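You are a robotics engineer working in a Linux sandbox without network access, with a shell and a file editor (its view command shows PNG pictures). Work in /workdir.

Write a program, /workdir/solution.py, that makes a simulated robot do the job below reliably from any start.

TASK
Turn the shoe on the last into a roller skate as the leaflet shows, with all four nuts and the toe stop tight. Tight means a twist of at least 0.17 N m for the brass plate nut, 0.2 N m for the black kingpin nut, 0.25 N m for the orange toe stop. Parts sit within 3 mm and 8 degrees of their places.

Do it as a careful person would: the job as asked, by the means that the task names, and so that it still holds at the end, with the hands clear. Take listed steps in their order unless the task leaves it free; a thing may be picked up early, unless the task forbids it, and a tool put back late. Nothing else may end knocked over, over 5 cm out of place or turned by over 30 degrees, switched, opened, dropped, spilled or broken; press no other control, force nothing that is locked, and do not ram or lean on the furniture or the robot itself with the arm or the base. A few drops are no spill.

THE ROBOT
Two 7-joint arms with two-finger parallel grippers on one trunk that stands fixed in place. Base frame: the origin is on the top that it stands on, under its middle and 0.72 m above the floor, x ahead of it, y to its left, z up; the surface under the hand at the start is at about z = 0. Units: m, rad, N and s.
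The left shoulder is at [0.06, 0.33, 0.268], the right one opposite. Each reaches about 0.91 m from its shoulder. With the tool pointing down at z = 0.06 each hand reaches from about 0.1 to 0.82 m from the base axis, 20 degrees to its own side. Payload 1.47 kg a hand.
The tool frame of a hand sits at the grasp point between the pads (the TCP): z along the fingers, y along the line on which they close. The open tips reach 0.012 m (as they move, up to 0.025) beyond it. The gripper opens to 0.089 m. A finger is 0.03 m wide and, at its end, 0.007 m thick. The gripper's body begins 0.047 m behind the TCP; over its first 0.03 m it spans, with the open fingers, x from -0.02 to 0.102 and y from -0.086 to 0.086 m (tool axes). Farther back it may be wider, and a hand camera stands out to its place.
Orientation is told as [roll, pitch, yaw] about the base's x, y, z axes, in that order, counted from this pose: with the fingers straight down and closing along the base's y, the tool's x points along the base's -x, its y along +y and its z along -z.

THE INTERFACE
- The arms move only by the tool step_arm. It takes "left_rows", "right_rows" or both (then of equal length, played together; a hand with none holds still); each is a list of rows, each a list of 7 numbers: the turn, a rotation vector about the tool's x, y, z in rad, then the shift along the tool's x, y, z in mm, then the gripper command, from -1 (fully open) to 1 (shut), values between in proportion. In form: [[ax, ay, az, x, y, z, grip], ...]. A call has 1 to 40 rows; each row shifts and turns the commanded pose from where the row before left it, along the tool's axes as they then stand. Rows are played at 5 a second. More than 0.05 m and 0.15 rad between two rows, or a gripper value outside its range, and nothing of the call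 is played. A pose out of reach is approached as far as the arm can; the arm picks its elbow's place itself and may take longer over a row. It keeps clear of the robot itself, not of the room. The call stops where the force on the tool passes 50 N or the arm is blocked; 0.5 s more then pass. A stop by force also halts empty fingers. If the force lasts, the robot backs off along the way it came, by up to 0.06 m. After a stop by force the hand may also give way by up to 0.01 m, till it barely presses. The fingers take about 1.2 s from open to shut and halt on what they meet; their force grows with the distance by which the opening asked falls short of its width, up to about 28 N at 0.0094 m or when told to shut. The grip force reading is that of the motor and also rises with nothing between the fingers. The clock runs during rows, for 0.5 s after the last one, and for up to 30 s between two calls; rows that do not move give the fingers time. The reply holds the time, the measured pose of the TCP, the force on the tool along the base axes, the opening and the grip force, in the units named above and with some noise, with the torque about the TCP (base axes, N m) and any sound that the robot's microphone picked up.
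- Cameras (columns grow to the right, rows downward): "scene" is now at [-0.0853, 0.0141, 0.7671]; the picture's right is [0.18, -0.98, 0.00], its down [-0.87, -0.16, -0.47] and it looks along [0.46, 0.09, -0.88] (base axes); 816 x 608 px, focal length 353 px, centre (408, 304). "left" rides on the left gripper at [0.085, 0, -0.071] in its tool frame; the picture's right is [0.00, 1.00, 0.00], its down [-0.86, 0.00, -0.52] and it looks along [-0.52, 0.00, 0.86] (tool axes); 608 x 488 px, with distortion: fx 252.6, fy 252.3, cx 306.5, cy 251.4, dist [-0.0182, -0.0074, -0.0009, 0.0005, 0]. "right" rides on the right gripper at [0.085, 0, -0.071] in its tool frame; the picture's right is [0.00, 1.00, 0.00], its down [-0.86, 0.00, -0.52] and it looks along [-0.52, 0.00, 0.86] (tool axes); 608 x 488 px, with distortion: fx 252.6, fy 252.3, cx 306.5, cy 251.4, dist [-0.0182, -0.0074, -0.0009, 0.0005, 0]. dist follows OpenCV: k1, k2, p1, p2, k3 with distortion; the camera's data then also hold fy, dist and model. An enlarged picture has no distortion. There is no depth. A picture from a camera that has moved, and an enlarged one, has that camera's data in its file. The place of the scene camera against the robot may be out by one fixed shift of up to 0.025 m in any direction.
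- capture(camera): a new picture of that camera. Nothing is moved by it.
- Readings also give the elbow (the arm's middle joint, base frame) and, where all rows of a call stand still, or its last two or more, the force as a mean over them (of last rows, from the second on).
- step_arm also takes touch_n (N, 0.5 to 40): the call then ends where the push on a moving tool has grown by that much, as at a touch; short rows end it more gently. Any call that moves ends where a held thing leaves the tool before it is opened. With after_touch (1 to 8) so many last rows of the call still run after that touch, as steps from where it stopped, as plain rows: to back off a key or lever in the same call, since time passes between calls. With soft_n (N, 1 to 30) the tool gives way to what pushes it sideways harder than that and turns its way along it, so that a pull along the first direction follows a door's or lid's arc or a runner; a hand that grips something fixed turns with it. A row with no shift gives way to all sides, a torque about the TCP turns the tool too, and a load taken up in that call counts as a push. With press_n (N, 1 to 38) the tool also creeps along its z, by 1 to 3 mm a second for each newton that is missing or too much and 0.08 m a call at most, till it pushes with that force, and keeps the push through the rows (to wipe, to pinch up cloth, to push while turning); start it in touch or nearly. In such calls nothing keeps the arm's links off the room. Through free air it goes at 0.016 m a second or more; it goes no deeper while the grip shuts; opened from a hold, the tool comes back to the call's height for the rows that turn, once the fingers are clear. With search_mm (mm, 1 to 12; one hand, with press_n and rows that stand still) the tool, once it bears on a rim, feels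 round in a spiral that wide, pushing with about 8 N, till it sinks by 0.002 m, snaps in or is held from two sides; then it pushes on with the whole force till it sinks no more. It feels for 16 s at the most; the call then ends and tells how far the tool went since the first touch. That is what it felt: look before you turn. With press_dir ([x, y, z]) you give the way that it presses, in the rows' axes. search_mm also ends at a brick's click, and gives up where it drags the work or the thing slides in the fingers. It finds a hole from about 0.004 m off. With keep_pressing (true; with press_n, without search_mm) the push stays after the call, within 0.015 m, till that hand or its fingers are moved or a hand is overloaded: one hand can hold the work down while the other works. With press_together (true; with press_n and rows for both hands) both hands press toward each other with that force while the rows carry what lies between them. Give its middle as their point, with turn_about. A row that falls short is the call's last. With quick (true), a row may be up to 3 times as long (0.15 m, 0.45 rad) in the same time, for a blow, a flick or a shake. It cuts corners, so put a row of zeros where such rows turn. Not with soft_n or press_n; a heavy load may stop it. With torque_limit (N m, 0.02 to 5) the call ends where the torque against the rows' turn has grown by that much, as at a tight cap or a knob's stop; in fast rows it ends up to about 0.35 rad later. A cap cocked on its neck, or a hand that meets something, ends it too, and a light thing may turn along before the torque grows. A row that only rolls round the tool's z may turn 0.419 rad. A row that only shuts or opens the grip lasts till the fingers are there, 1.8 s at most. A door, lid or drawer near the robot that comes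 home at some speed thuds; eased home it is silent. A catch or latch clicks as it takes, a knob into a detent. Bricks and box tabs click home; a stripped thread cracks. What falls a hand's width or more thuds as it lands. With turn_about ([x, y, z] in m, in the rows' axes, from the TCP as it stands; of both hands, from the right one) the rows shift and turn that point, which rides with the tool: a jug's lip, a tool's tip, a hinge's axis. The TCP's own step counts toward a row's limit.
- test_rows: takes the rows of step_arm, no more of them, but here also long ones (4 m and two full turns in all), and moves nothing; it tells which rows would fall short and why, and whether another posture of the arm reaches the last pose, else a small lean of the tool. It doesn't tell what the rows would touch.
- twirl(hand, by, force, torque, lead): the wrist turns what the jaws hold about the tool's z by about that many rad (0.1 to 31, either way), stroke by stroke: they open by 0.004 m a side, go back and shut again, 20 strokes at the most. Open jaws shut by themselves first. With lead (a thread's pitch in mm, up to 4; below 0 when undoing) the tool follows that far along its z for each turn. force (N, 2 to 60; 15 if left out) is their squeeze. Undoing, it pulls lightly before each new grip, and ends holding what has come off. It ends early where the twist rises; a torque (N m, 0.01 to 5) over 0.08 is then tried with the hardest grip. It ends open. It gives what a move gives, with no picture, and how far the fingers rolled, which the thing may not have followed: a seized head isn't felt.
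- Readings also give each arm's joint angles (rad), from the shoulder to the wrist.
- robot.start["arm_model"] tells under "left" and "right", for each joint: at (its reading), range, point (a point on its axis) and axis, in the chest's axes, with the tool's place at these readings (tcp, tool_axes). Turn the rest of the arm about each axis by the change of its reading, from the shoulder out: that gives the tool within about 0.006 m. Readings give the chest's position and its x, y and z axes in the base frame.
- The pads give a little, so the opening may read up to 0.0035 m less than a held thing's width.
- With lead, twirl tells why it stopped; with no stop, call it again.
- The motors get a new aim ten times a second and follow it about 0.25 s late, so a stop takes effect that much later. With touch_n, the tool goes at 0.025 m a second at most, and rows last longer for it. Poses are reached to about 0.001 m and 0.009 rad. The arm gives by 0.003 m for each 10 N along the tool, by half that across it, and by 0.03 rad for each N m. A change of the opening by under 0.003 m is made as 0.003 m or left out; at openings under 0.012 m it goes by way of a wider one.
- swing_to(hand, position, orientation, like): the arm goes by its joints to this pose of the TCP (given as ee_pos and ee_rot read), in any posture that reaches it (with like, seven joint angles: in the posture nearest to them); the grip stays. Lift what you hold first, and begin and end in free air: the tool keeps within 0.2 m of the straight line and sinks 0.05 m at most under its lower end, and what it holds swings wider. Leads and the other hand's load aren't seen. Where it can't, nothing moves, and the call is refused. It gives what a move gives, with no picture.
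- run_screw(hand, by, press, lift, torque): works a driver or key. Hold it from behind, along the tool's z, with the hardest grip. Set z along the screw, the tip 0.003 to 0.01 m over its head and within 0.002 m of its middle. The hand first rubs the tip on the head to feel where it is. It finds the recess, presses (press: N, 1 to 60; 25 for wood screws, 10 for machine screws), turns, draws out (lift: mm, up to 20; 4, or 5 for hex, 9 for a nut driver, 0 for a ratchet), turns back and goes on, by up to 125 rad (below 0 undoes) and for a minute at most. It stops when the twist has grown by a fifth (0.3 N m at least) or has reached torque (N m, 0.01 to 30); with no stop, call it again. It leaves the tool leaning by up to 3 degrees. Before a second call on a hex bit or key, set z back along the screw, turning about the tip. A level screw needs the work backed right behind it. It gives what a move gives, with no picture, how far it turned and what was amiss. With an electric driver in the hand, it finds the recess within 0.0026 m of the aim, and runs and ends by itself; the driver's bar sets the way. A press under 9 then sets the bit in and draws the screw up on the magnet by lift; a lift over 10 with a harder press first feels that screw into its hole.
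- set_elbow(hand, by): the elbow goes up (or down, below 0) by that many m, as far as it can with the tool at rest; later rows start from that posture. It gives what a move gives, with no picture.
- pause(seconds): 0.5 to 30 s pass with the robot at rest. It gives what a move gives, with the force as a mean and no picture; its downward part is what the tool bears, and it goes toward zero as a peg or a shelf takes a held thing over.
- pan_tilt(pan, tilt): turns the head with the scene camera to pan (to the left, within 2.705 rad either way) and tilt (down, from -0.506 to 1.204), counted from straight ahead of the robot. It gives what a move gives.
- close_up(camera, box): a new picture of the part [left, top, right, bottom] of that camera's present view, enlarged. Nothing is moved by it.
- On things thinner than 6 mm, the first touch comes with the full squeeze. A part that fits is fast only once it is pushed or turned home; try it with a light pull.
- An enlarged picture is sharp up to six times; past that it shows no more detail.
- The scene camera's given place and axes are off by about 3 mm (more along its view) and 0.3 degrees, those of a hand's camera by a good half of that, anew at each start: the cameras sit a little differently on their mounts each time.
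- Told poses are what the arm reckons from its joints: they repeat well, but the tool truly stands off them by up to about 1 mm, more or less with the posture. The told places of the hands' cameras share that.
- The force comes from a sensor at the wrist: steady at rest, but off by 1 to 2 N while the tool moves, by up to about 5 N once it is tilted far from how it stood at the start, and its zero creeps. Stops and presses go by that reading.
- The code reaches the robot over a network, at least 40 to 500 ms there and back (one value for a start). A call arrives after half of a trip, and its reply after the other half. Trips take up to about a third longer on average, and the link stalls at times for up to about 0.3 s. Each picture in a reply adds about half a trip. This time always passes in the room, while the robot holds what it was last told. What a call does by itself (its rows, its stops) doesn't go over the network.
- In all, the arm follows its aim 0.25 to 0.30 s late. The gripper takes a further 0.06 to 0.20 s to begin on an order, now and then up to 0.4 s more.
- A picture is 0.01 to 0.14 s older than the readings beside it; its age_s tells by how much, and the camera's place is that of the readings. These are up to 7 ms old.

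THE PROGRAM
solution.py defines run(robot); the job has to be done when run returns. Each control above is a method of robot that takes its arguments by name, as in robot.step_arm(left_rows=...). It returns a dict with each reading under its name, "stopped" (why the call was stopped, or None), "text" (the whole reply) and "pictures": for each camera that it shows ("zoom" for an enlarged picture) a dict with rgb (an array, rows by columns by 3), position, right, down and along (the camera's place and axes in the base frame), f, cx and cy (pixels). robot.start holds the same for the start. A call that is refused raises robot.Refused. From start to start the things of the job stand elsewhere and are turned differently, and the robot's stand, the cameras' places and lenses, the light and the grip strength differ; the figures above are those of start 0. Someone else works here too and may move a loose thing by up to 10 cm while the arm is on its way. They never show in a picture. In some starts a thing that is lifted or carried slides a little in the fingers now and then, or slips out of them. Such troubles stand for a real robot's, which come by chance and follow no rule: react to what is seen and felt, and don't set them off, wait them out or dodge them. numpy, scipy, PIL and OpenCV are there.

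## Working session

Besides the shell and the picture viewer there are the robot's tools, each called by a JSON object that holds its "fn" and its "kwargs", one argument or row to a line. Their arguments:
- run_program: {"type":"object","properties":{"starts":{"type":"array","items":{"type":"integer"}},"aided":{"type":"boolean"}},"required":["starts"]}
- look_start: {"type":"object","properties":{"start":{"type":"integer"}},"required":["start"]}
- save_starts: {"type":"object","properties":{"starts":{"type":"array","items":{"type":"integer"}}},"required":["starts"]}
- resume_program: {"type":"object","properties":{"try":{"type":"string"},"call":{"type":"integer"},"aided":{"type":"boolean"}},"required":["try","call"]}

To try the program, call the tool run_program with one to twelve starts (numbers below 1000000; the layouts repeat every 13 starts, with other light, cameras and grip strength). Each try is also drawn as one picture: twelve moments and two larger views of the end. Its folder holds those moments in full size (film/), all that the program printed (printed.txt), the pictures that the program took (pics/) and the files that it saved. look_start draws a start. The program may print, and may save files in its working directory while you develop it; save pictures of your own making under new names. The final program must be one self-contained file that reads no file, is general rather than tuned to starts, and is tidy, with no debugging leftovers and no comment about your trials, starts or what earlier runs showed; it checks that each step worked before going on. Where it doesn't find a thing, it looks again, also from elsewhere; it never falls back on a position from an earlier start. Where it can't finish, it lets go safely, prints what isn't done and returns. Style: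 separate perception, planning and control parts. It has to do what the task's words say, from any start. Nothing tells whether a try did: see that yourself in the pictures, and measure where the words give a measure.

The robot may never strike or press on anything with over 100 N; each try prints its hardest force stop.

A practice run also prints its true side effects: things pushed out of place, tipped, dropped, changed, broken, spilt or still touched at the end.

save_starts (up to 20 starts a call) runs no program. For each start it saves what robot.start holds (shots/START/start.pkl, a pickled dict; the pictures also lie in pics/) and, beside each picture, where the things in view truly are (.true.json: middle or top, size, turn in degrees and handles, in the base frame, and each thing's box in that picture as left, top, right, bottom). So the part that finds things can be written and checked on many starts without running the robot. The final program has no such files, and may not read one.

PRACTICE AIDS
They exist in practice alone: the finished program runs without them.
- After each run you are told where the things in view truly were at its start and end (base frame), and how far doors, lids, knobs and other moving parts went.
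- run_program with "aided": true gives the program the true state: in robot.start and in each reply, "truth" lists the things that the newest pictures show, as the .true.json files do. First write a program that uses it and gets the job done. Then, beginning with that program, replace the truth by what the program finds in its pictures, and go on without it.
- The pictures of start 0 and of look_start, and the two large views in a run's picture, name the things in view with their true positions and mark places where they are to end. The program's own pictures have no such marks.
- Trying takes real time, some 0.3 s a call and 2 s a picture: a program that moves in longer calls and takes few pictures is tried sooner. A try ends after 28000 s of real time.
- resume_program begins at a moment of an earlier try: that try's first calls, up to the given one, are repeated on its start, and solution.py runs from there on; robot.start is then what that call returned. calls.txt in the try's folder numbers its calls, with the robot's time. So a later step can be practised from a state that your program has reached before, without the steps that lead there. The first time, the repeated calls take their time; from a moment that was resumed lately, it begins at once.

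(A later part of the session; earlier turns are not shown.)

```bash
cd /workdir; ls; ls src dev; wc -l src/*; cat src/a_geometry.py src/b_kit.py
```

```text
dev
pics
runs
shots
solution.py
src
start0
dev:
base.py
cal.pkl
collect.py
data.py
e1.py
e2.py
e3.py
e4.py
e5.py
e6.py
e7.py
e8.py
fake.py
grid.py
kin.py
leaf.py
leaflet.png
leaflet_s.png
lib.py
m1.png
m2.png
montage.py
t_col.py
t_dims.py
t_dims2.py
t_dims3.py
t_dims4.py
t_dims5.py
t_find.py
t_find2.py
t_id.py
t_studs.py
t_top.py
t_truck.py
tri.py

src:
a_geometry.py
b_kit.py
c1_fitting.py
c2_finding.py
d_motion.py
f_arm.py
  268 src/a_geometry.py
  140 src/b_kit.py
  170 src/c1_fitting.py
  148 src/c2_finding.py
  182 src/d_motion.py
   87 src/f_arm.py
  995 total
"""Builds a roller skate on the shoe that sits on the last, step by step as the leaflet shows.

Lengths are in mm and angles in degrees, except for joint angles (rad) and at the robot's
interface.  A pose is a 4 x 4 matrix.  The file has five parts: geometry, the kit, perception,
planning and control.
"""
import itertools
from dataclasses import dataclass
from functools import cached_property, lru_cache

import cv2
import numpy as np
from scipy.spatial.transform import Rotation


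class Trouble(Exception):
    """Something did not work out; the text says what."""


# =================================================================================================
# Geometry
# =================================================================================================

X, Y, Z = np.eye(3)
DOWN = np.diag([-1.0, 1.0, -1.0, 1.0])      # the tool, pointing down and closing along y


def shift(x=0.0, y=0.0, z=0.0):
    pose = np.eye(4)
    pose[:3, 3] = x, y, z
    return pose


def spin(vector):
    """The turn by a rotation vector in rad."""
    pose = np.eye(4)
    pose[:3, :3] = cv2.Rodrigues(np.array(vector, float))[0]
    return pose


def turn(axis, degrees):
    return spin(unit(axis) * np.radians(degrees))


def rotation_vector(pose):
    return Rotation.from_matrix(pose[:3, :3]).as_rotvec()


def inverse(pose):
    return np.linalg.inv(pose)


def carry(pose, points):
    """Points given in the frame of a pose, told in the frame that the pose is told in."""
    return np.asarray(points, float) @ pose[:3, :3].T + pose[:3, 3]


def place_of(pose):
    return pose[:3, 3].copy()


def moved_to(pose, place):
    pose = pose.copy()
    pose[:3, 3] = place
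    return pose


def length(vectors):
    return np.linalg.norm(vectors, axis=-1)


def unit(vectors):
    vectors = np.asarray(vectors, float)
    return vectors / np.maximum(length(vectors), 1e-9)[..., None]


def angle_between(a, b):
    return np.degrees(np.arccos(np.clip(unit(a) @ unit(b), -1, 1)))


def tilt_of(pose):
    return angle_between(pose[:3, 2], Z)


def heading_of(pose):
    return np.degrees(np.arctan2(pose[1, 0], pose[0, 0]))


def aligning(a, b):
    """The smallest turn that takes direction a to direction b."""
    axis = np.cross(a, b)
    if length(axis) < 1e-9:
        axis = np.cross(a, X if abs(unit(a)[0]) < 0.9 else Y)
    return turn(axis, angle_between(a, b))


def gap_between(a, b):
    """How far apart two poses are: (mm, degrees)."""
    return length(a[:3, 3] - b[:3, 3]), np.degrees(length(rotation_vector(inverse(a) @ b)))


def spaced(low, high, step):
    """The middles of the pieces that a stretch falls into, each a step long at the most."""
    count = max(1, int(np.ceil(abs(high - low) / step)))
    return low + (high - low) * (np.arange(count) + 0.5) / count


class Solid:
    """A solid in a frame of its own.

    Its edges are told as rows of a point, the tangent and the normals of the two faces that meet.
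    """

    def __init__(self, frame):
        self.frame, self.back = frame, inverse(frame)

    def placed(self, rows):
        rows = np.reshape(rows, (-1, 4, 3)) @ self.frame[:3, :3].T
        rows[:, 0] += self.frame[:3, 3]
        return rows

    def limbs(self, eye, step):
        """The edges along which round faces turn away from an eye."""
        return self.placed([])


class Prism(Solid):
    """A solid between two heights, over a polygon whose corners run anticlockwise."""

    def __init__(self, corners, z, frame=np.eye(4)):
        super().__init__(frame)
        self.corners, self.z = np.array(corners, float), z
        self.low, self.high = np.r_[self.corners.min(0), z[0]], np.r_[self.corners.max(0), z[1]]

    def covers(self, points):
        x, y = points[..., 0, None], points[..., 1, None]
        (x0, y0), (x1, y1) = self.corners.T, np.roll(self.corners, -1, 0).T
        crossing = ((y0 > y) != (y1 > y)) & (x < x0 + (y - y0) * (x1 - x0) / (y1 - y0 + 1e-12))
        return crossing.sum(-1) % 2 == 1

    def holds(self, points):
        points = carry(self.back, points)
        inside = ((points > self.low) & (points < self.high)).all(-1)
        inside[inside] = self.covers(points[inside])
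        return inside

    def creases(self, step):
        corners = np.c_[self.corners, 0 * self.corners[:, 0]]
        sides = np.roll(corners, -1, 0) - corners
        normals, rows = np.cross(unit(sides), Z), []
        for corner, side, normal, last in zip(corners, sides, normals, np.roll(normals, 1, 0)):
            rows += [[corner + z * Z, Z, last, normal] for z in spaced(*self.z, step)]
            rows += [[corner + share * side + z * Z, unit(side), normal, face]
                     for share in spaced(0, 1, step / length(side)) for z, face in zip(self.z, (-Z, Z))]
        return self.placed(rows)

    def skin(self, step):
        """Points all over the surface."""
        rim = np.concatenate([np.linspace(a, b, int(np.ceil(length(b - a) / step)), endpoint=False)
                              for a, b in zip(self.corners, np.roll(self.corners, -1, 0))])
        face = np.stack(np.meshgrid(*(spaced(self.low[i], self.high[i], step) for i in (0, 1))), -1).reshape(-1, 2)
        layers = [(rim, z) for z in np.linspace(*self.z, 1 + int(np.ceil(np.ptp(self.z) / step)))]
        layers += [(face[self.covers(face)], z) for z in self.z]
        return carry(self.frame, np.concatenate([np.c_[points, np.full(len(points), z)] for points, z in layers]))


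class Box(Prism):
    """A solid between limits in x, y and z."""

    def __init__(self, x, y, z):
        (x0, x1), (y0, y1) = sorted(x), sorted(y)
        super().__init__([(x0, y0), (x1, y0), (x1, y1), (x0, y1)], sorted(z))

    def holds(self, points):
        return ((points > self.low) & (points < self.high)).all(-1)


class Lathe(Solid):
    """A solid turned about the z axis, from (radius, height) pairs, bottom to top."""

    def __init__(self, profile, frame=np.eye(4), bore=0.0):
        super().__init__(frame)
        self.profile, self.bore = np.array(profile, float), bore
        self.corners = np.vstack([[bore, self.profile[0, 1]], self.profile, [bore, self.profile[-1, 1]]])
        self.normals = unit(np.roll(self.corners, -1, 0) - self.corners)[:, ::-1] * (1, -1)

    def holds(self, points):
        x, y, z = np.moveaxis(carry(self.back, points), -1, 0)
        radius = np.hypot(x, y)
        return (radius < np.interp(z, *self.profile.T[::-1], left=-1, right=-1)) & (radius >= self.bore)

    def swept(self, angles, point, tangent, first, second):
        """Edge rows from (radius, height) vectors; with no tangent they run round the axis."""
        outward = np.stack([np.cos(angles), np.sin(angles), 0 * angles], -1)
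        point, first, second = (v[..., :1] * outward + v[..., 1:] * Z for v in (point, first, second))
        along = np.cross(Z, outward) if tangent is None else tangent[0] * outward + tangent[1] * Z
        return self.placed(np.stack([point, along, first, second], 1))

    def creases(self, step):
        return np.concatenate([
            self.swept(spaced(0, 2 * np.pi, min(step / corner[0], 0.4)), corner, None, last, normal)
            for corner, normal, last in zip(self.corners, self.normals, np.roll(self.normals, 1, 0)) if corner[0]])

    def limbs(self, eye, step):
        x, y, z = carry(self.back, eye)
        rows = [self.placed([])]
        for low, high, normal in zip(self.corners[1:-2], self.corners[2:-1], self.normals[1:-2]):
            cosine = (normal @ low - normal[1] * z) / max(normal[0] * np.hypot(x, y), 1e-9)
            if abs(cosine) < 0.95:
                points = low + spaced(0, 1, step / length(high - low))[:, None] * (high - low)
                for sign in (-1, 1):
                    angles = np.full(len(points), np.arctan2(y, x) + sign * np.arccos(cosine))
                    rows.append(self.swept(angles, points, unit(high - low), normal, normal))
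        return np.concatenate(rows)

    def skin(self, step):
        rows = []
        for low, high, normal in zip(self.corners[:-1], self.corners[1:], self.normals):
            for point in np.linspace(low, high, int(np.ceil(length(high - low) / step)), endpoint=False):
                angles = spaced(0, 2 * np.pi, min(step / max(point[0], 1e-3), 0.8))
                rows.append(self.swept(angles, point, None, normal, normal)[:, 0])
        return np.concatenate(rows)


class Shape:
    """Solids that make up one rigid thing; step is the spacing of the points along its edges."""

    def __init__(self, *solids, step=2.0):
        self.solids, self.step = solids, step

    def holds(self, points):
        inside = ((points > self.skin.min(0) - 1) & (points < self.skin.max(0) + 1)).all(-1)
        inside[inside] = np.any([solid.holds(points[inside]) for solid in self.solids], axis=0)
        return inside

    @cached_property
    def skin(self):
        return np.concatenate([solid.skin(2 * self.step) for solid in self.solids])

    @cached_property
    def creases(self):
        rows = np.concatenate([solid.creases(self.step) for solid in self.solids])
        points, _, first, second = rows.transpose(1, 0, 2)
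        flush = self.holds(points + 0.2 * first - 0.1 * second) | self.holds(points + 0.2 * second - 0.1 * first)
        return rows[~flush]

    def edges(self, eye, screens=()):
        """Points and tangents of the edges that an eye sees past some (shape, pose) screens."""
        towards = unit(eye - self.creases[:, 0])
        first, second = (np.sum(self.creases[:, i] * towards, 1) for i in (2, 3))
        sharp = np.sum(self.creases[:, 2] * self.creases[:, 3], 1) < 0.78
        shown = (np.maximum(first, second) > 0) & (sharp | (np.minimum(first, second) < 0))
        rows = np.concatenate([self.creases[shown], *(solid.limbs(eye, self.step) for solid in self.solids)])
        rows = rows[self.in_sight(rows[:, 0] + 0.2 * (rows[:, 2] + rows[:, 3]), eye, screens)]
        return rows[:, 0], rows[:, 1]

    def in_sight(self, points, eye, screens=()):
        return ~screened(points, eye, [(self, np.eye(4)), *screens])


def screened(points, eye, screens):
    """Which points are hidden from an eye by any of some (shape, pose) pairs."""
    reach = np.minimum(np.linspace(0.6, 12.5, 22) ** 2, length(eye - points)[:, None] - 35)
    rays = points[:, None] + unit(eye - points)[:, None] * reach[..., None]
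    hidden = np.zeros(len(points), bool)
    for shape, pose in screens:
        hidden |= shape.holds(carry(inverse(pose), rays)).any(1)
    return hidden


# =================================================================================================
# The kit: the shapes of the parts, of the shoe on its board and of the hand
# =================================================================================================

@dataclass(frozen=True, eq=False)
class Part:
    name: str
    shape: Shape
    width: float            # where the jaws take it
    height: float
    colour: tuple           # the ranges of its hue, saturation and value
    count: int = 2
    twist: float = 0.0      # N m that count as tight


def tube(diameter, low, high, frame=np.eye(4), hole=0.0):
    return Lathe([(diameter / 2, low), (diameter / 2, high)], frame, hole / 2)


def pin(diameter, low, high, x):
    radius = diameter / 2
    return Lathe([(radius, low), (radius, high - 2), (radius - 1.2, high)], shift(x))


def ring(name, diameter, height, hole, colour, **more):
    shape = Shape(tube(diameter, -height / 2, height / 2, hole=hole), step=1.5)
    return Part(name, shape, diameter, height, colour, **more)


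def colour(hue=(-40, 320), saturation=(0, 1), value=(45, 999)):
    return hue, saturation, value


def rounded(x, y, radius):
    """The corners of a rectangle with rounded ends."""
    middles = [(x[1] - radius, y[1] - radius), (x[0] + radius, y[1] - radius),
               (x[0] + radius, y[0] + radius), (x[1] - radius, y[0] + radius)]
    return [np.add(middle, radius * turn(Z, 90 * quarter + angle)[:2, 0])
            for quarter, middle in enumerate(middles) for angle in np.linspace(0, 90, 5)]


# The shoe's frame lies on the sole, midway between its studs, with x towards the toe.  It is the
# frame of the seated plate, too.
STUD_X, KINGPIN_X, CUP_X, TOE_X = 21.0, 58.0, 86.0, 129.0
STUD_TIP, KINGPIN_TIP, TOE_TIP = 18.0, 57.0, 27.0
TABLE_TOP, BOARD_TOP, SOLE_TOP = 0.0, 11.0, 151.0       # in the robot's frame
BOARD_X, BOARD_Y = (-402.0, 434.0), (-199.0, 99.0)

PLATE = Part("plate", Shape(
    Prism(rounded((-102.5, 147.5), (-20, 20), 16), (0, 6)),
    *(tube(6.5, 6, 6.3, shift(side * STUD_X)) for side in (-1, 1)),          # the holes, as marks
    *(tube(25, 6, 10, shift(side * KINGPIN_X)) for side in (-1, 1)),
    *(pin(8, 10, KINGPIN_TIP, side * KINGPIN_X) for side in (-1, 1)),
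    *(tube(17, 6, 18, shift(side * CUP_X), 9) for side in (-1, 1)),
    pin(8, 6, TOE_TIP, TOE_X)), width=40, height=6, colour=colour((195, 230), (0.38, 1)), count=1)

# A truck's frame lies in the middle of its axle (y), with x towards the eye for the kingpin.
EYE_X, WHEEL_Y, WHEEL_SIZE, TRUCK_DROOP = 24.5, 47.0, 54.0, 23.0
WHEEL = [(23, -15), (25.9, -12.1), (26.9, -9), (26.9, 9), (25.9, 12.1), (23, 15)]
TRUCK = Part("truck", Shape(
    *(Lathe(WHEEL, shift(y=side * WHEEL_Y) @ turn(X, 90)) for side in (-1, 1)),
    Prism([(7, -6), (7, 4), (4.5, 7), (-4.5, 7), (-7, 4), (-7, -6)], (-30, 30), turn(X, 90)),
    Prism([(-11, -13.5), (11, -13.5), (30, -6), (-30, -6)], (-7, 7), turn(Z, 90) @ turn(X, 90)),
    tube(25, -11.5, -7.3, shift(EYE_X), 9.2)), width=14, height=WHEEL_SIZE, colour=colour((40, 62), (0.56, 1)))

BRASS = ring("brass nut", 20.7, 12, 6.5, colour((37, 80), (0.16, 1)), twist=0.17)
RED = ring("red cushion", 23.8, 12, 9.6, colour((-20, 12), (0.35, 1)))
WHITE = ring("white cushion", 21.8, 12, 9.4, colour(saturation=(0, 0.22), value=(110, 999)))
RETAINER = ring("retainer", 25.6, 5, 9.8, colour(saturation=(0, 0.18), value=(72, 999)))
BLACK = ring("black nut", 24.7, 12.6, 8.5, colour(saturation=(0, 0.45), value=(0, 112)), twist=0.2)
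GREEN = ring("green spacer", 21.6, 10, 9.8, colour((115, 170), (0.28, 1)), count=1)
TOE_STOP = Part("toe stop", Shape(tube(25.7, -16, -2.5, hole=8.5), Lathe([(20, -2.5), (21, 11), (17, 14), (8, 16)])),
                width=41.5, height=32, colour=colour((13, 31), (0.6, 1)), count=1, twist=0.25)
RINGS = (BRASS, RED, WHITE, RETAINER, BLACK, GREEN)
PARTS = (PLATE, TRUCK, TOE_STOP, *RINGS)

STUDS = Shape(*(pin(6, 0, STUD_TIP, side * STUD_X) for side in (-1, 1)), step=1.0)
SOLE_RIM = np.array([(-125, 0), (-121, -15), (-108, -29), (-90, -37), (-10, -37), (10, -39), (50, -48),
                     (80, -49), (110, -46), (135, -35), (149, -20), (153, -6), (147, 10), (128, 33),
                     (110, 45), (75, 50), (0, 42), (-90, 37), (-108, 29), (-121, 15)])
SOLE = Shape(Prism(SOLE_RIM, (-1, 0)), step=5.0)
FLOOR = BOARD_TOP - SOLE_TOP                             # the board's top in the shoe's frame
SHOE = Shape(Prism(SOLE_RIM * (1.05, 1.16), (FLOOR, 0)),
             Prism(rounded((-100, 110), (-63, 63), 25), (FLOOR, FLOOR + 12)), step=3.5)
PEGS = [(-234.5, -5), (-344.5, -5)]
RESTS = [*(Box((x - 5, x + 5), (-170, -120), (FLOOR, FLOOR + 10)) for x in (-84.5, 105.5)),    # battens
         *(Box((x - 8, x + 8), (-37, -3), (FLOOR, FLOOR + 7.5)) for x in (335, 397))]          # blocks
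STANDS = Shape(*RESTS, *(tube(diameter, FLOOR, FLOOR + height, shift(*peg))
                         for peg in PEGS for diameter, height in ((16, 14.5), (7.5, 26))))
BOARD = Box(BOARD_X, BOARD_Y, (TABLE_TOP - SOLE_TOP, FLOOR))
BOARD_COLOUR = np.array([122.0, 131.0, 127.0])


class Ground:
    """The table with the board on it, placed by the pose of the shoe."""

    def __init__(self, shoe):
        self.shoe, self.back = shoe, inverse(shoe)

    def over(self, box, points, margin=0.0):
        local = carry(self.back, points)[..., :2]
        return ((local > box.low[:2] - margin) & (local < box.high[:2] + margin)).all(-1)

    def level(self, points, margin=0.0, rests=RESTS):
        """The height of the top under each point."""
        tops = [np.where(self.over(box, points, margin), SOLE_TOP + box.high[2], TABLE_TOP) for box in (BOARD, *rests)]
        return np.max(tops, axis=0)

    def gap(self, shape, pose):
        """How far a shape could sink from a pose."""
        points = carry(pose, shape.skin)
        return (points[:, 2] - self.level(points, -1.5)).min()


CAMERA_PLACE = np.array([85.0, 0.0, -71.0])              # in the tool's frame
WIDEST_OPENING = 89.0


def finger_reach(opening):
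    """How far the fingertips stand out beyond the TCP."""
    return np.sqrt(55.0 ** 2 - (opening / 2 - 9) ** 2) - 30.3


@lru_cache(maxsize=None)
def hand_shape(narrow, wide):
    """The room that the hand takes while its opening goes from narrow to wide."""
    tip, root, inner, outer = finger_reach(narrow), finger_reach(wide), narrow / 2, wide / 2
    finger = [((-15.5, 15.5), (inner, outer + 7), (root - 38, tip)),
              ((-8.5, 8.5), (inner, outer + 14), (root - 38, tip - 9)),
              ((-14.5, 14.5), (inner, outer + 16.5), (root - 44, tip - 38)),
              ((-14.5, 14.5), (min(inner, 15), outer + 22), (root - 49, tip - 44)),
              ((-14.5, 14.5), (min(inner, 10), outer + 34), (-47, tip - 49)),
              ((-8.0, 8.0), (inner, min(outer + 53, 87)), (-90, tip - 59))]
    body = [((-23, 31), (-53, 53), (-90, -46)), ((-38, 38), (-53, 53), (-155, -90)),
            ((-56, -23), (-19, 19), (-122, -78)), ((73, 111), (-22, 22), (-101, -62)),
            ((31, 80), (-8, 8), (-128, -85)), ((-42, 42), (-42, 42), (-290, -155))]
    return Shape(*(Box(x, np.multiply(y, side), z) for x, y, z in finger for side in (-1, 1)),
                 *(Box(*limits) for limits in body))
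```

```bash
cd /workdir; cat src/c1_fitting.py src/c2_finding.py
```

```text
# =================================================================================================
# Perception: pictures, and fitting shapes to their edges
# =================================================================================================

def sample(image, pixels):
    """The image's values at an array (rows, columns, 2) of places between its pixels."""
    return cv2.remap(image, pixels.astype(np.float32), None, cv2.INTER_LINEAR, borderMode=cv2.BORDER_REPLICATE)


def edge_tensor(rgb, blur):
    """Per pixel, two numbers whose product with (cos 2a, sin 2a) is the squared contrast across a."""
    smooth = cv2.GaussianBlur(rgb, (0, 0), blur)
    dx, dy = (cv2.Sobel(smooth, cv2.CV_32F, *order, scale=(1 + blur) / 8) for order in ((1, 0), (0, 1)))
    return np.dstack([(dx * dx - dy * dy).sum(2), 2 * (dx * dy).sum(2)])


def doubled(tangents):
    """(cos 2a, sin 2a) for the directions a across some tangents in a plane."""
    x, y = unit(tangents).T
    return np.stack([y * y - x * x, -2 * x * y], -1)


def certainty(squared_contrast):
    """From 0 for no edge to 1 for a clear one."""
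    contrast = np.sqrt(np.maximum(squared_contrast, 0))
    return contrast ** 1.5 / (contrast ** 1.5 + 30)


class Picture:
    """A picture with its camera; screens are the (shape, pose) pairs known to block the view."""

    def __init__(self, data, camera_error=np.zeros(3), tint=1.0, screens=()):
        self.rgb, self.tint = np.float32(np.asarray(data["rgb"]) * tint), tint
        self.eye = 1000 * np.array(data["position"]) + camera_error
        self.axes = np.array([data["right"], data["down"], data["along"]])
        self.focal = np.array([data["f"], data.get("fy") or data["f"]])
        self.centre = np.array([data["cx"], data["cy"]])
        self.size = np.array(self.rgb.shape[1::-1])
        self.distortion = np.zeros(5) if data.get("dist") is None else np.array(data["dist"])
        self.screens = list(screens)

    @cached_property
    def tensor(self):
        return edge_tensor(self.rgb, np.clip(self.focal[0] / 800, 0.7, 1.5))

    def project(self, points):
        x, y, z = np.moveaxis((points - self.eye) @ self.axes.T, -1, 0)
        x, y = (np.clip(value / np.maximum(z, 1e-3), -1.8, 1.8) for value in (x, y))
        k1, k2, p1, p2, k3 = self.distortion
        r = x * x + y * y
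        gain = 1 + r * (k1 + r * (k2 + r * k3))
        bent = x * gain + 2 * p1 * x * y + p2 * (r + 2 * x * x), y * gain + 2 * p2 * x * y + p1 * (r + 2 * y * y)
        return self.centre - 0.5 + self.focal * np.stack(bent, -1)

    def frames(self, points, margin=2.0):
        pixels = self.project(points)
        return ((pixels > margin) & (pixels < self.size - 1 - margin)).all(-1)

    def shows(self, points):
        return self.frames(points) & ~screened(points, self.eye, self.screens)

    def colours(self, points):
        return sample(self.rgb, self.project(points)[None])[0]

    def onto_level(self, points, height):
        """Where the lines of sight through some points meet a level plane."""
        offsets = points - self.eye
        return self.eye + offsets * (height - self.eye[2]) / offsets[..., 2:]

    def edges_of(self, shape, pose):
        """Points and tangents of the edges that the picture shows of a shape at a pose."""
        back = inverse(pose)
        points, tangents = shape.edges(carry(back, self.eye), [(other, back @ at) for other, at in self.screens])
        squareness = length(np.cross(tangents, unit(points - carry(back, self.eye))))
        shown = self.frames(carry(pose, points)) & (np.diff(np.cumsum(squareness) // 1, prepend=0) > 0)
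        return points[shown], tangents[shown]

    def edge_offsets(self, points, tangents, spread):
        """For each edge point: the direction across it, how far off the picture's edge lies that
        way, and how sure that is."""
        across = unit(np.cross(tangents, points - self.eye))
        pixels = self.project(points)
        steps = np.linspace(-3, 3, 31) * spread
        stride = self.project(points + across) - pixels
        tensor = sample(self.tensor, pixels[:, None] + steps[:, None] * stride[:, None])
        contrast = np.einsum("ijk,ik->ij", tensor, doubled(self.project(points + tangents) - pixels))
        before, middle, after = contrast[:, :-2], contrast[:, 1:-1], contrast[:, 2:]
        peaks = (middle > before) & (middle >= after)
        offsets = steps[1:-1] + 0.1 * spread * (after - before) / np.where(peaks, 2 * middle - before - after, np.inf)
        weights = peaks * certainty(middle) * np.exp(-0.5 * (offsets / spread) ** 2)
        return across, (weights * offsets).sum(1) / (weights.sum(1) + 1e-9), weights.max(1)


@dataclass
class Fit:
    pose: np.ndarray
    quality: float          # the share of the expected edges that were seen


def fit_shape(shape, start, pictures, doubt=(10, 10, 10, 20, 20, 20), spread=1.5, prior=None):
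    """Moves a shape until its edges lie on those of the pictures.

    doubt tells how far the prior pose may be out, along (mm) and about (degrees) its own axes;
    spread tells how far the start's edges may be off (mm).
    """
    prior = start if prior is None else prior
    firmness = np.diag(1 / np.r_[doubt[:3], np.radians(doubt[3:])] ** 2)
    grain = [max(0.3, 0.7 * length(place_of(start) - picture.eye) / picture.focal[0]) for picture in pictures]
    pose, sureness = start, []
    for stage, share in enumerate(np.geomspace(1, 0.15, 12)):
        if stage % 4 == 0:
            edges = [picture.edges_of(shape, pose) for picture in pictures]
        away = inverse(prior) @ pose
        matrix, pull, sureness = firmness.copy(), -firmness @ np.r_[away[:3, 3], rotation_vector(away)], []
        for picture, (points, tangents), finest in zip(pictures, edges, grain):
            if len(points):
                width = max(share * spread, finest)
                points = carry(pose, points)
                across, offsets, sure = picture.edge_offsets(points, tangents @ pose[:3, :3].T, width)
                rows = np.hstack([across @ prior[:3, :3], np.cross(points - pose[:3, 3], across) @ prior[:3, :3]])
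                weights = 0.25 * sure / width ** 2
                matrix += rows.T @ (rows * weights[:, None])
                pull += rows.T @ (weights * offsets)
                sureness.extend(sure)
        step = np.linalg.solve(matrix, pull)
        pose = prior @ moved_to(spin(step[3:]) @ away, away[:3, 3] + step[:3])
    return Fit(pose, sum(sureness) / max(len(sureness), 20))


class TopView:
    """A picture redrawn as if all that it shows lay in one level plane."""

    def __init__(self, picture, middle, reach, pixel):
        self.pixel, count = pixel, int(reach / pixel)
        ticks = pixel * np.arange(-count, count + 1)
        self.points = middle + np.stack(np.meshgrid(ticks, ticks, [0.0]), -1)[:, :, 0]
        coarseness = pixel * picture.focal[0] / length(middle - picture.eye)
        source = cv2.GaussianBlur(picture.rgb, (0, 0), max(0.3, 0.4 * coarseness))
        self.rgb = sample(source, picture.project(self.points))
        self.shown = picture.frames(self.points)

    def cells(self, points):
        """The (column, row) under each point."""
        return np.rint((points - self.points[0, 0])[..., :2] / self.pixel).astype(int)


def search_shape(shape, poses, picture, reach, pixel):
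    """Slides each of some poses sideways to where the picture's edges suit it; the best first."""
    middle = np.mean([place_of(pose) for pose in poses], axis=0)
    outlines = []
    for pose in poses:
        points, tangents = shape.edges(carry(inverse(pose), picture.eye))
        near, far = (picture.onto_level(carry(pose, p), middle[2]) for p in (points, points + tangents))
        outlines.append((near, np.argmax(doubled((far - near)[:, :2]) @ EDGE_WAYS.T, 1)))
    extent = max(np.abs(near - middle).max() for near, _ in outlines)
    view = TopView(picture, middle, reach + extent + 3 * pixel, pixel)
    tensor = edge_tensor(view.rgb, 0.7) * view.shown[..., None]
    layers = [cv2.GaussianBlur(cv2.dilate(certainty(tensor @ way), np.ones((2, 2))), (0, 0), 0.8) for way in EDGE_WAYS]
    count, fits = int(reach / pixel), []
    for pose, (near, ways) in zip(poses, outlines):
        total = sum(layers[way][row - count:row + count + 1, column - count:column + count + 1]
                    for (column, row), way in zip(view.cells(near), ways))
        row, column = np.unravel_index(total.argmax(), total.shape)
        fits.append(Fit(shift(pixel * (column - count), pixel * (row - count)) @ pose, total.max() / len(near)))
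    return sorted(fits, key=lambda fit: -fit.quality)


EDGE_WAYS = np.array([(np.cos(a), np.sin(a)) for a in np.arange(8) * np.pi / 4], np.float32)


# =================================================================================================
# Perception: finding the shoe and the loose parts
# =================================================================================================

@dataclass(eq=False)
class Thing:
    part: Part
    pose: np.ndarray

    @property
    def place(self):
        return place_of(self.pose)

    @property
    def points(self):
        return carry(self.pose, self.part.shape.skin)


def find_sole(picture, middle, reach):
    """The best match for the rim of the sole, however it is turned."""
    poses = [shift(*middle[:2], SOLE_TOP) @ turn(Z, yaw) for yaw in range(0, 360, 6)]
    fits = [fit_shape(SOLE, fit.pose, [picture], (30, 30, 0.1, 0.1, 0.1, 10), 4)
            for fit in search_shape(SOLE, poses, picture, reach, 3.0)[:6]]
    return max(fits, key=lambda fit: fit.quality)


def find_studs(picture, shoe):
    """The shoe's pose by its two studs, near an expected one."""
    poses = [shoe @ turn(Z, yaw) @ shift(z=z) for yaw in (-2, 0, 2) for z in (-3.5, 0, 3.5)]
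    start = search_shape(STUDS, poses, picture, 12, 0.4)[0].pose
    return fit_shape(STUDS, start, [picture], (10, 10, 10, 0.02, 0.02, 5), 0.8, prior=shoe)


def calibrate(sightings):
    """From (tool, shoe as seen) pairs: the shoe's pose, the camera's error in the tool's frame,
    and how far the sightings disagree."""
    matrix = np.vstack([np.c_[X, Y, -tool[:3, :3]] for tool, _ in sightings])
    seen = np.concatenate([place_of(shoe) - SOLE_TOP * Z for _, shoe in sightings])
    answer = np.linalg.lstsq(matrix, seen, rcond=None)[0]
    along = sum(shoe[:3, 0] for _, shoe in sightings) * (1, 1, 0)
    return shift(*answer[:2], SOLE_TOP) @ aligning(X, along), answer[2:], np.abs(matrix @ answer - seen).max()


def board_tint(picture, ground):
    """The gains that give the board its own colour in a picture, or None if too little shows."""
    points = BOARD.skin(20)
    points = carry(ground.shoe, points[points[:, 2] == FLOOR])
    points = points[picture.shows(points)]
    return BOARD_COLOUR / np.median(picture.colours(points), 0) if len(points) > 40 else None


def has_colour(part, rgb):
    hue, saturation, value = np.moveaxis(cv2.cvtColor(np.float32(rgb).reshape(-1, 1, 3), cv2.COLOR_RGB2HSV), -1, 0)
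    tests = [(low <= measure) & (measure <= high)
             for measure, (low, high) in zip(((hue + 40) % 360 - 40, saturation, value), part.colour)]
    return np.all(tests, axis=0).reshape(np.shape(rgb)[:-1])


def peaks_of(scores, least, apart):
    """The (row, column) of each summit of a map, the highest first."""
    summits = (scores >= least) & (scores == cv2.dilate(scores, np.ones((apart, apart))))
    return sorted(zip(*np.nonzero(summits)), key=lambda cell: -scores[cell])


def spot_scores(view):
    levels = np.log(cv2.GaussianBlur(view.rgb, (0, 0), 0.7) + 25)
    look = levels - 0.55 * levels.mean(2, keepdims=True)
    differences = []
    for angle in range(0, 360, 20):
        inner, near, far = (np.roll(look, np.rint(turn(Z, angle)[:2, 0] * radius / view.pixel).astype(int), (0, 1))
                            for radius in (7.5, 14.5, 19))
        differences.append(np.maximum(length(inner - near), length(inner - far)))
    return cv2.GaussianBlur(np.sort(differences, axis=0)[1:5].mean(0), (0, 0), 0.8) * view.shown


def find_spots(view):
    """Places in a top view where something the size of a ring differs from all around it."""
    return [view.points[cell] for cell in peaks_of(spot_scores(view), 0.06, 11)]


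def find_patches(part, view):
    """Rough poses of a large part, by where a top view has its colour in its outline."""
    mask = (has_colour(part, view.rgb) & view.shown).astype(np.float32)
    outline = Shape(*part.shape.solids[:2])
    count = int(1.15 * np.abs(outline.skin).max() / view.pixel) + 6
    cells = view.pixel * np.stack(np.meshgrid(*[np.arange(-count, count + 1)] * 2, [1.0]), -1)[:, :, 0]
    yaws, scores = [0] if part is TOE_STOP else range(0, 180, 10), []
    for yaw in yaws:
        inside = outline.holds(carry(turn(Z, -yaw), cells)).astype(np.float32)
        around = cv2.dilate(inside, np.ones((11, 11))) - cv2.dilate(inside, np.ones((5, 5)))
        scores.append(cv2.filter2D(mask, -1, inside / inside.sum() - around / around.sum()))
    return [shift(*view.points[cell]) @ turn(Z, yaws[np.argmax([layer[cell] for layer in scores])])
            for cell in peaks_of(np.max(scores, axis=0), 0.58, 21)]


def ways_to_lie(part):
    """The turns in which a part may lie, the usual one first."""
    if part is PLATE:
        return [turn(Z, yaw + flip) for yaw in (0, -4, 4) for flip in (0, 180)]
    if part is TRUCK:
        return [turn(Z, yaw + flip) @ turn(Y, droop)
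                for droop in (TRUCK_DROOP, 5, 42) for yaw in (0, -7, 7) for flip in (0, 180)]
    leans = [turn(Z, yaw) @ turn(Y, 36) for yaw in range(0, 360, 30)]
    if part is TOE_STOP:
        return [np.eye(4), turn(Y, 180), *leans, *(turn(Z, yaw) @ turn(Y, 90) for yaw in range(0, 360, 20))]
    return [np.eye(4), *leans, *(turn(Z, yaw) @ turn(Y, 90) for yaw in range(0, 180, 20))]


def rested(part, pose, picture, ground):
    """A pose slid along the line of sight until the part lies on the ground."""
    for _ in range(2):
        pose = moved_to(pose, picture.onto_level(place_of(pose), pose[2, 3] - ground.gap(part.shape, pose)))
    return pose


def colour_share(part, pose, picture):
    """The share of a part's visible surface that has the part's colour, or is all glare."""
    points = part.shape.skin[::1 + len(part.shape.skin) // 400]
    points = carry(pose, points[part.shape.in_sight(points, carry(inverse(pose), picture.eye))])
    colours = picture.colours(points)
    suits = np.maximum(has_colour(part, colours), ((colours / picture.tint).max(1) > 245) * (part is BRASS) * 0.5)
    return np.sum(suits * picture.shows(points)) / max(picture.shows(points).sum(), 1)


def locate(part, rough, pictures, ground, reach=12.0):
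    """How a part lies near a rough pose, by one picture or more."""
    last, pixel = pictures[-1], 0.6 if part in RINGS else 1.2
    poses = [rested(part, rough @ way, last, ground) for way in ways_to_lie(part)]
    starts = [(fit, (4, 4, 4, 15, 15, 15), 0.9) for fit in search_shape(part.shape, poses, last, reach, pixel)[:3]]
    if part not in (PLATE, TRUCK):
        starts += [(fit, (4, 4, 0.5, 0.3, 0.3, 1), 1.0) for fit in search_shape(part.shape, poses[:1], last, reach, pixel)]
    fits = []
    for start, doubt, trust in starts:
        fit = fit_shape(part.shape, rested(part, start.pose, last, ground), pictures, doubt, 2.5 * pixel)
        if part not in (PLATE, TRUCK):
            fit.quality *= trust * np.mean([min(1, 0.3 + colour_share(part, fit.pose, picture)) for picture in pictures])
        fits.append(Fit(fit.pose, fit.quality * (1.25 if part in (BRASS, BLACK) else 1)))      # knurled rims
    return max(fits, key=lambda fit: fit.quality)


def identify(spot, pictures, ground):
    """The fits of the rings that a spot may be, by its colour."""
    around = spot + [turn(Z, angle)[:3, 0] * radius for angle in range(0, 360, 15) for radius in (5, 7, 9)]
    colours = np.concatenate([picture.colours(around) for picture in pictures])
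    return {part: locate(part, shift(*spot), pictures, ground, 8)
            for part in RINGS if has_colour(part, colours).mean() > (0.2 if part is not BRASS else 0.03)}
```

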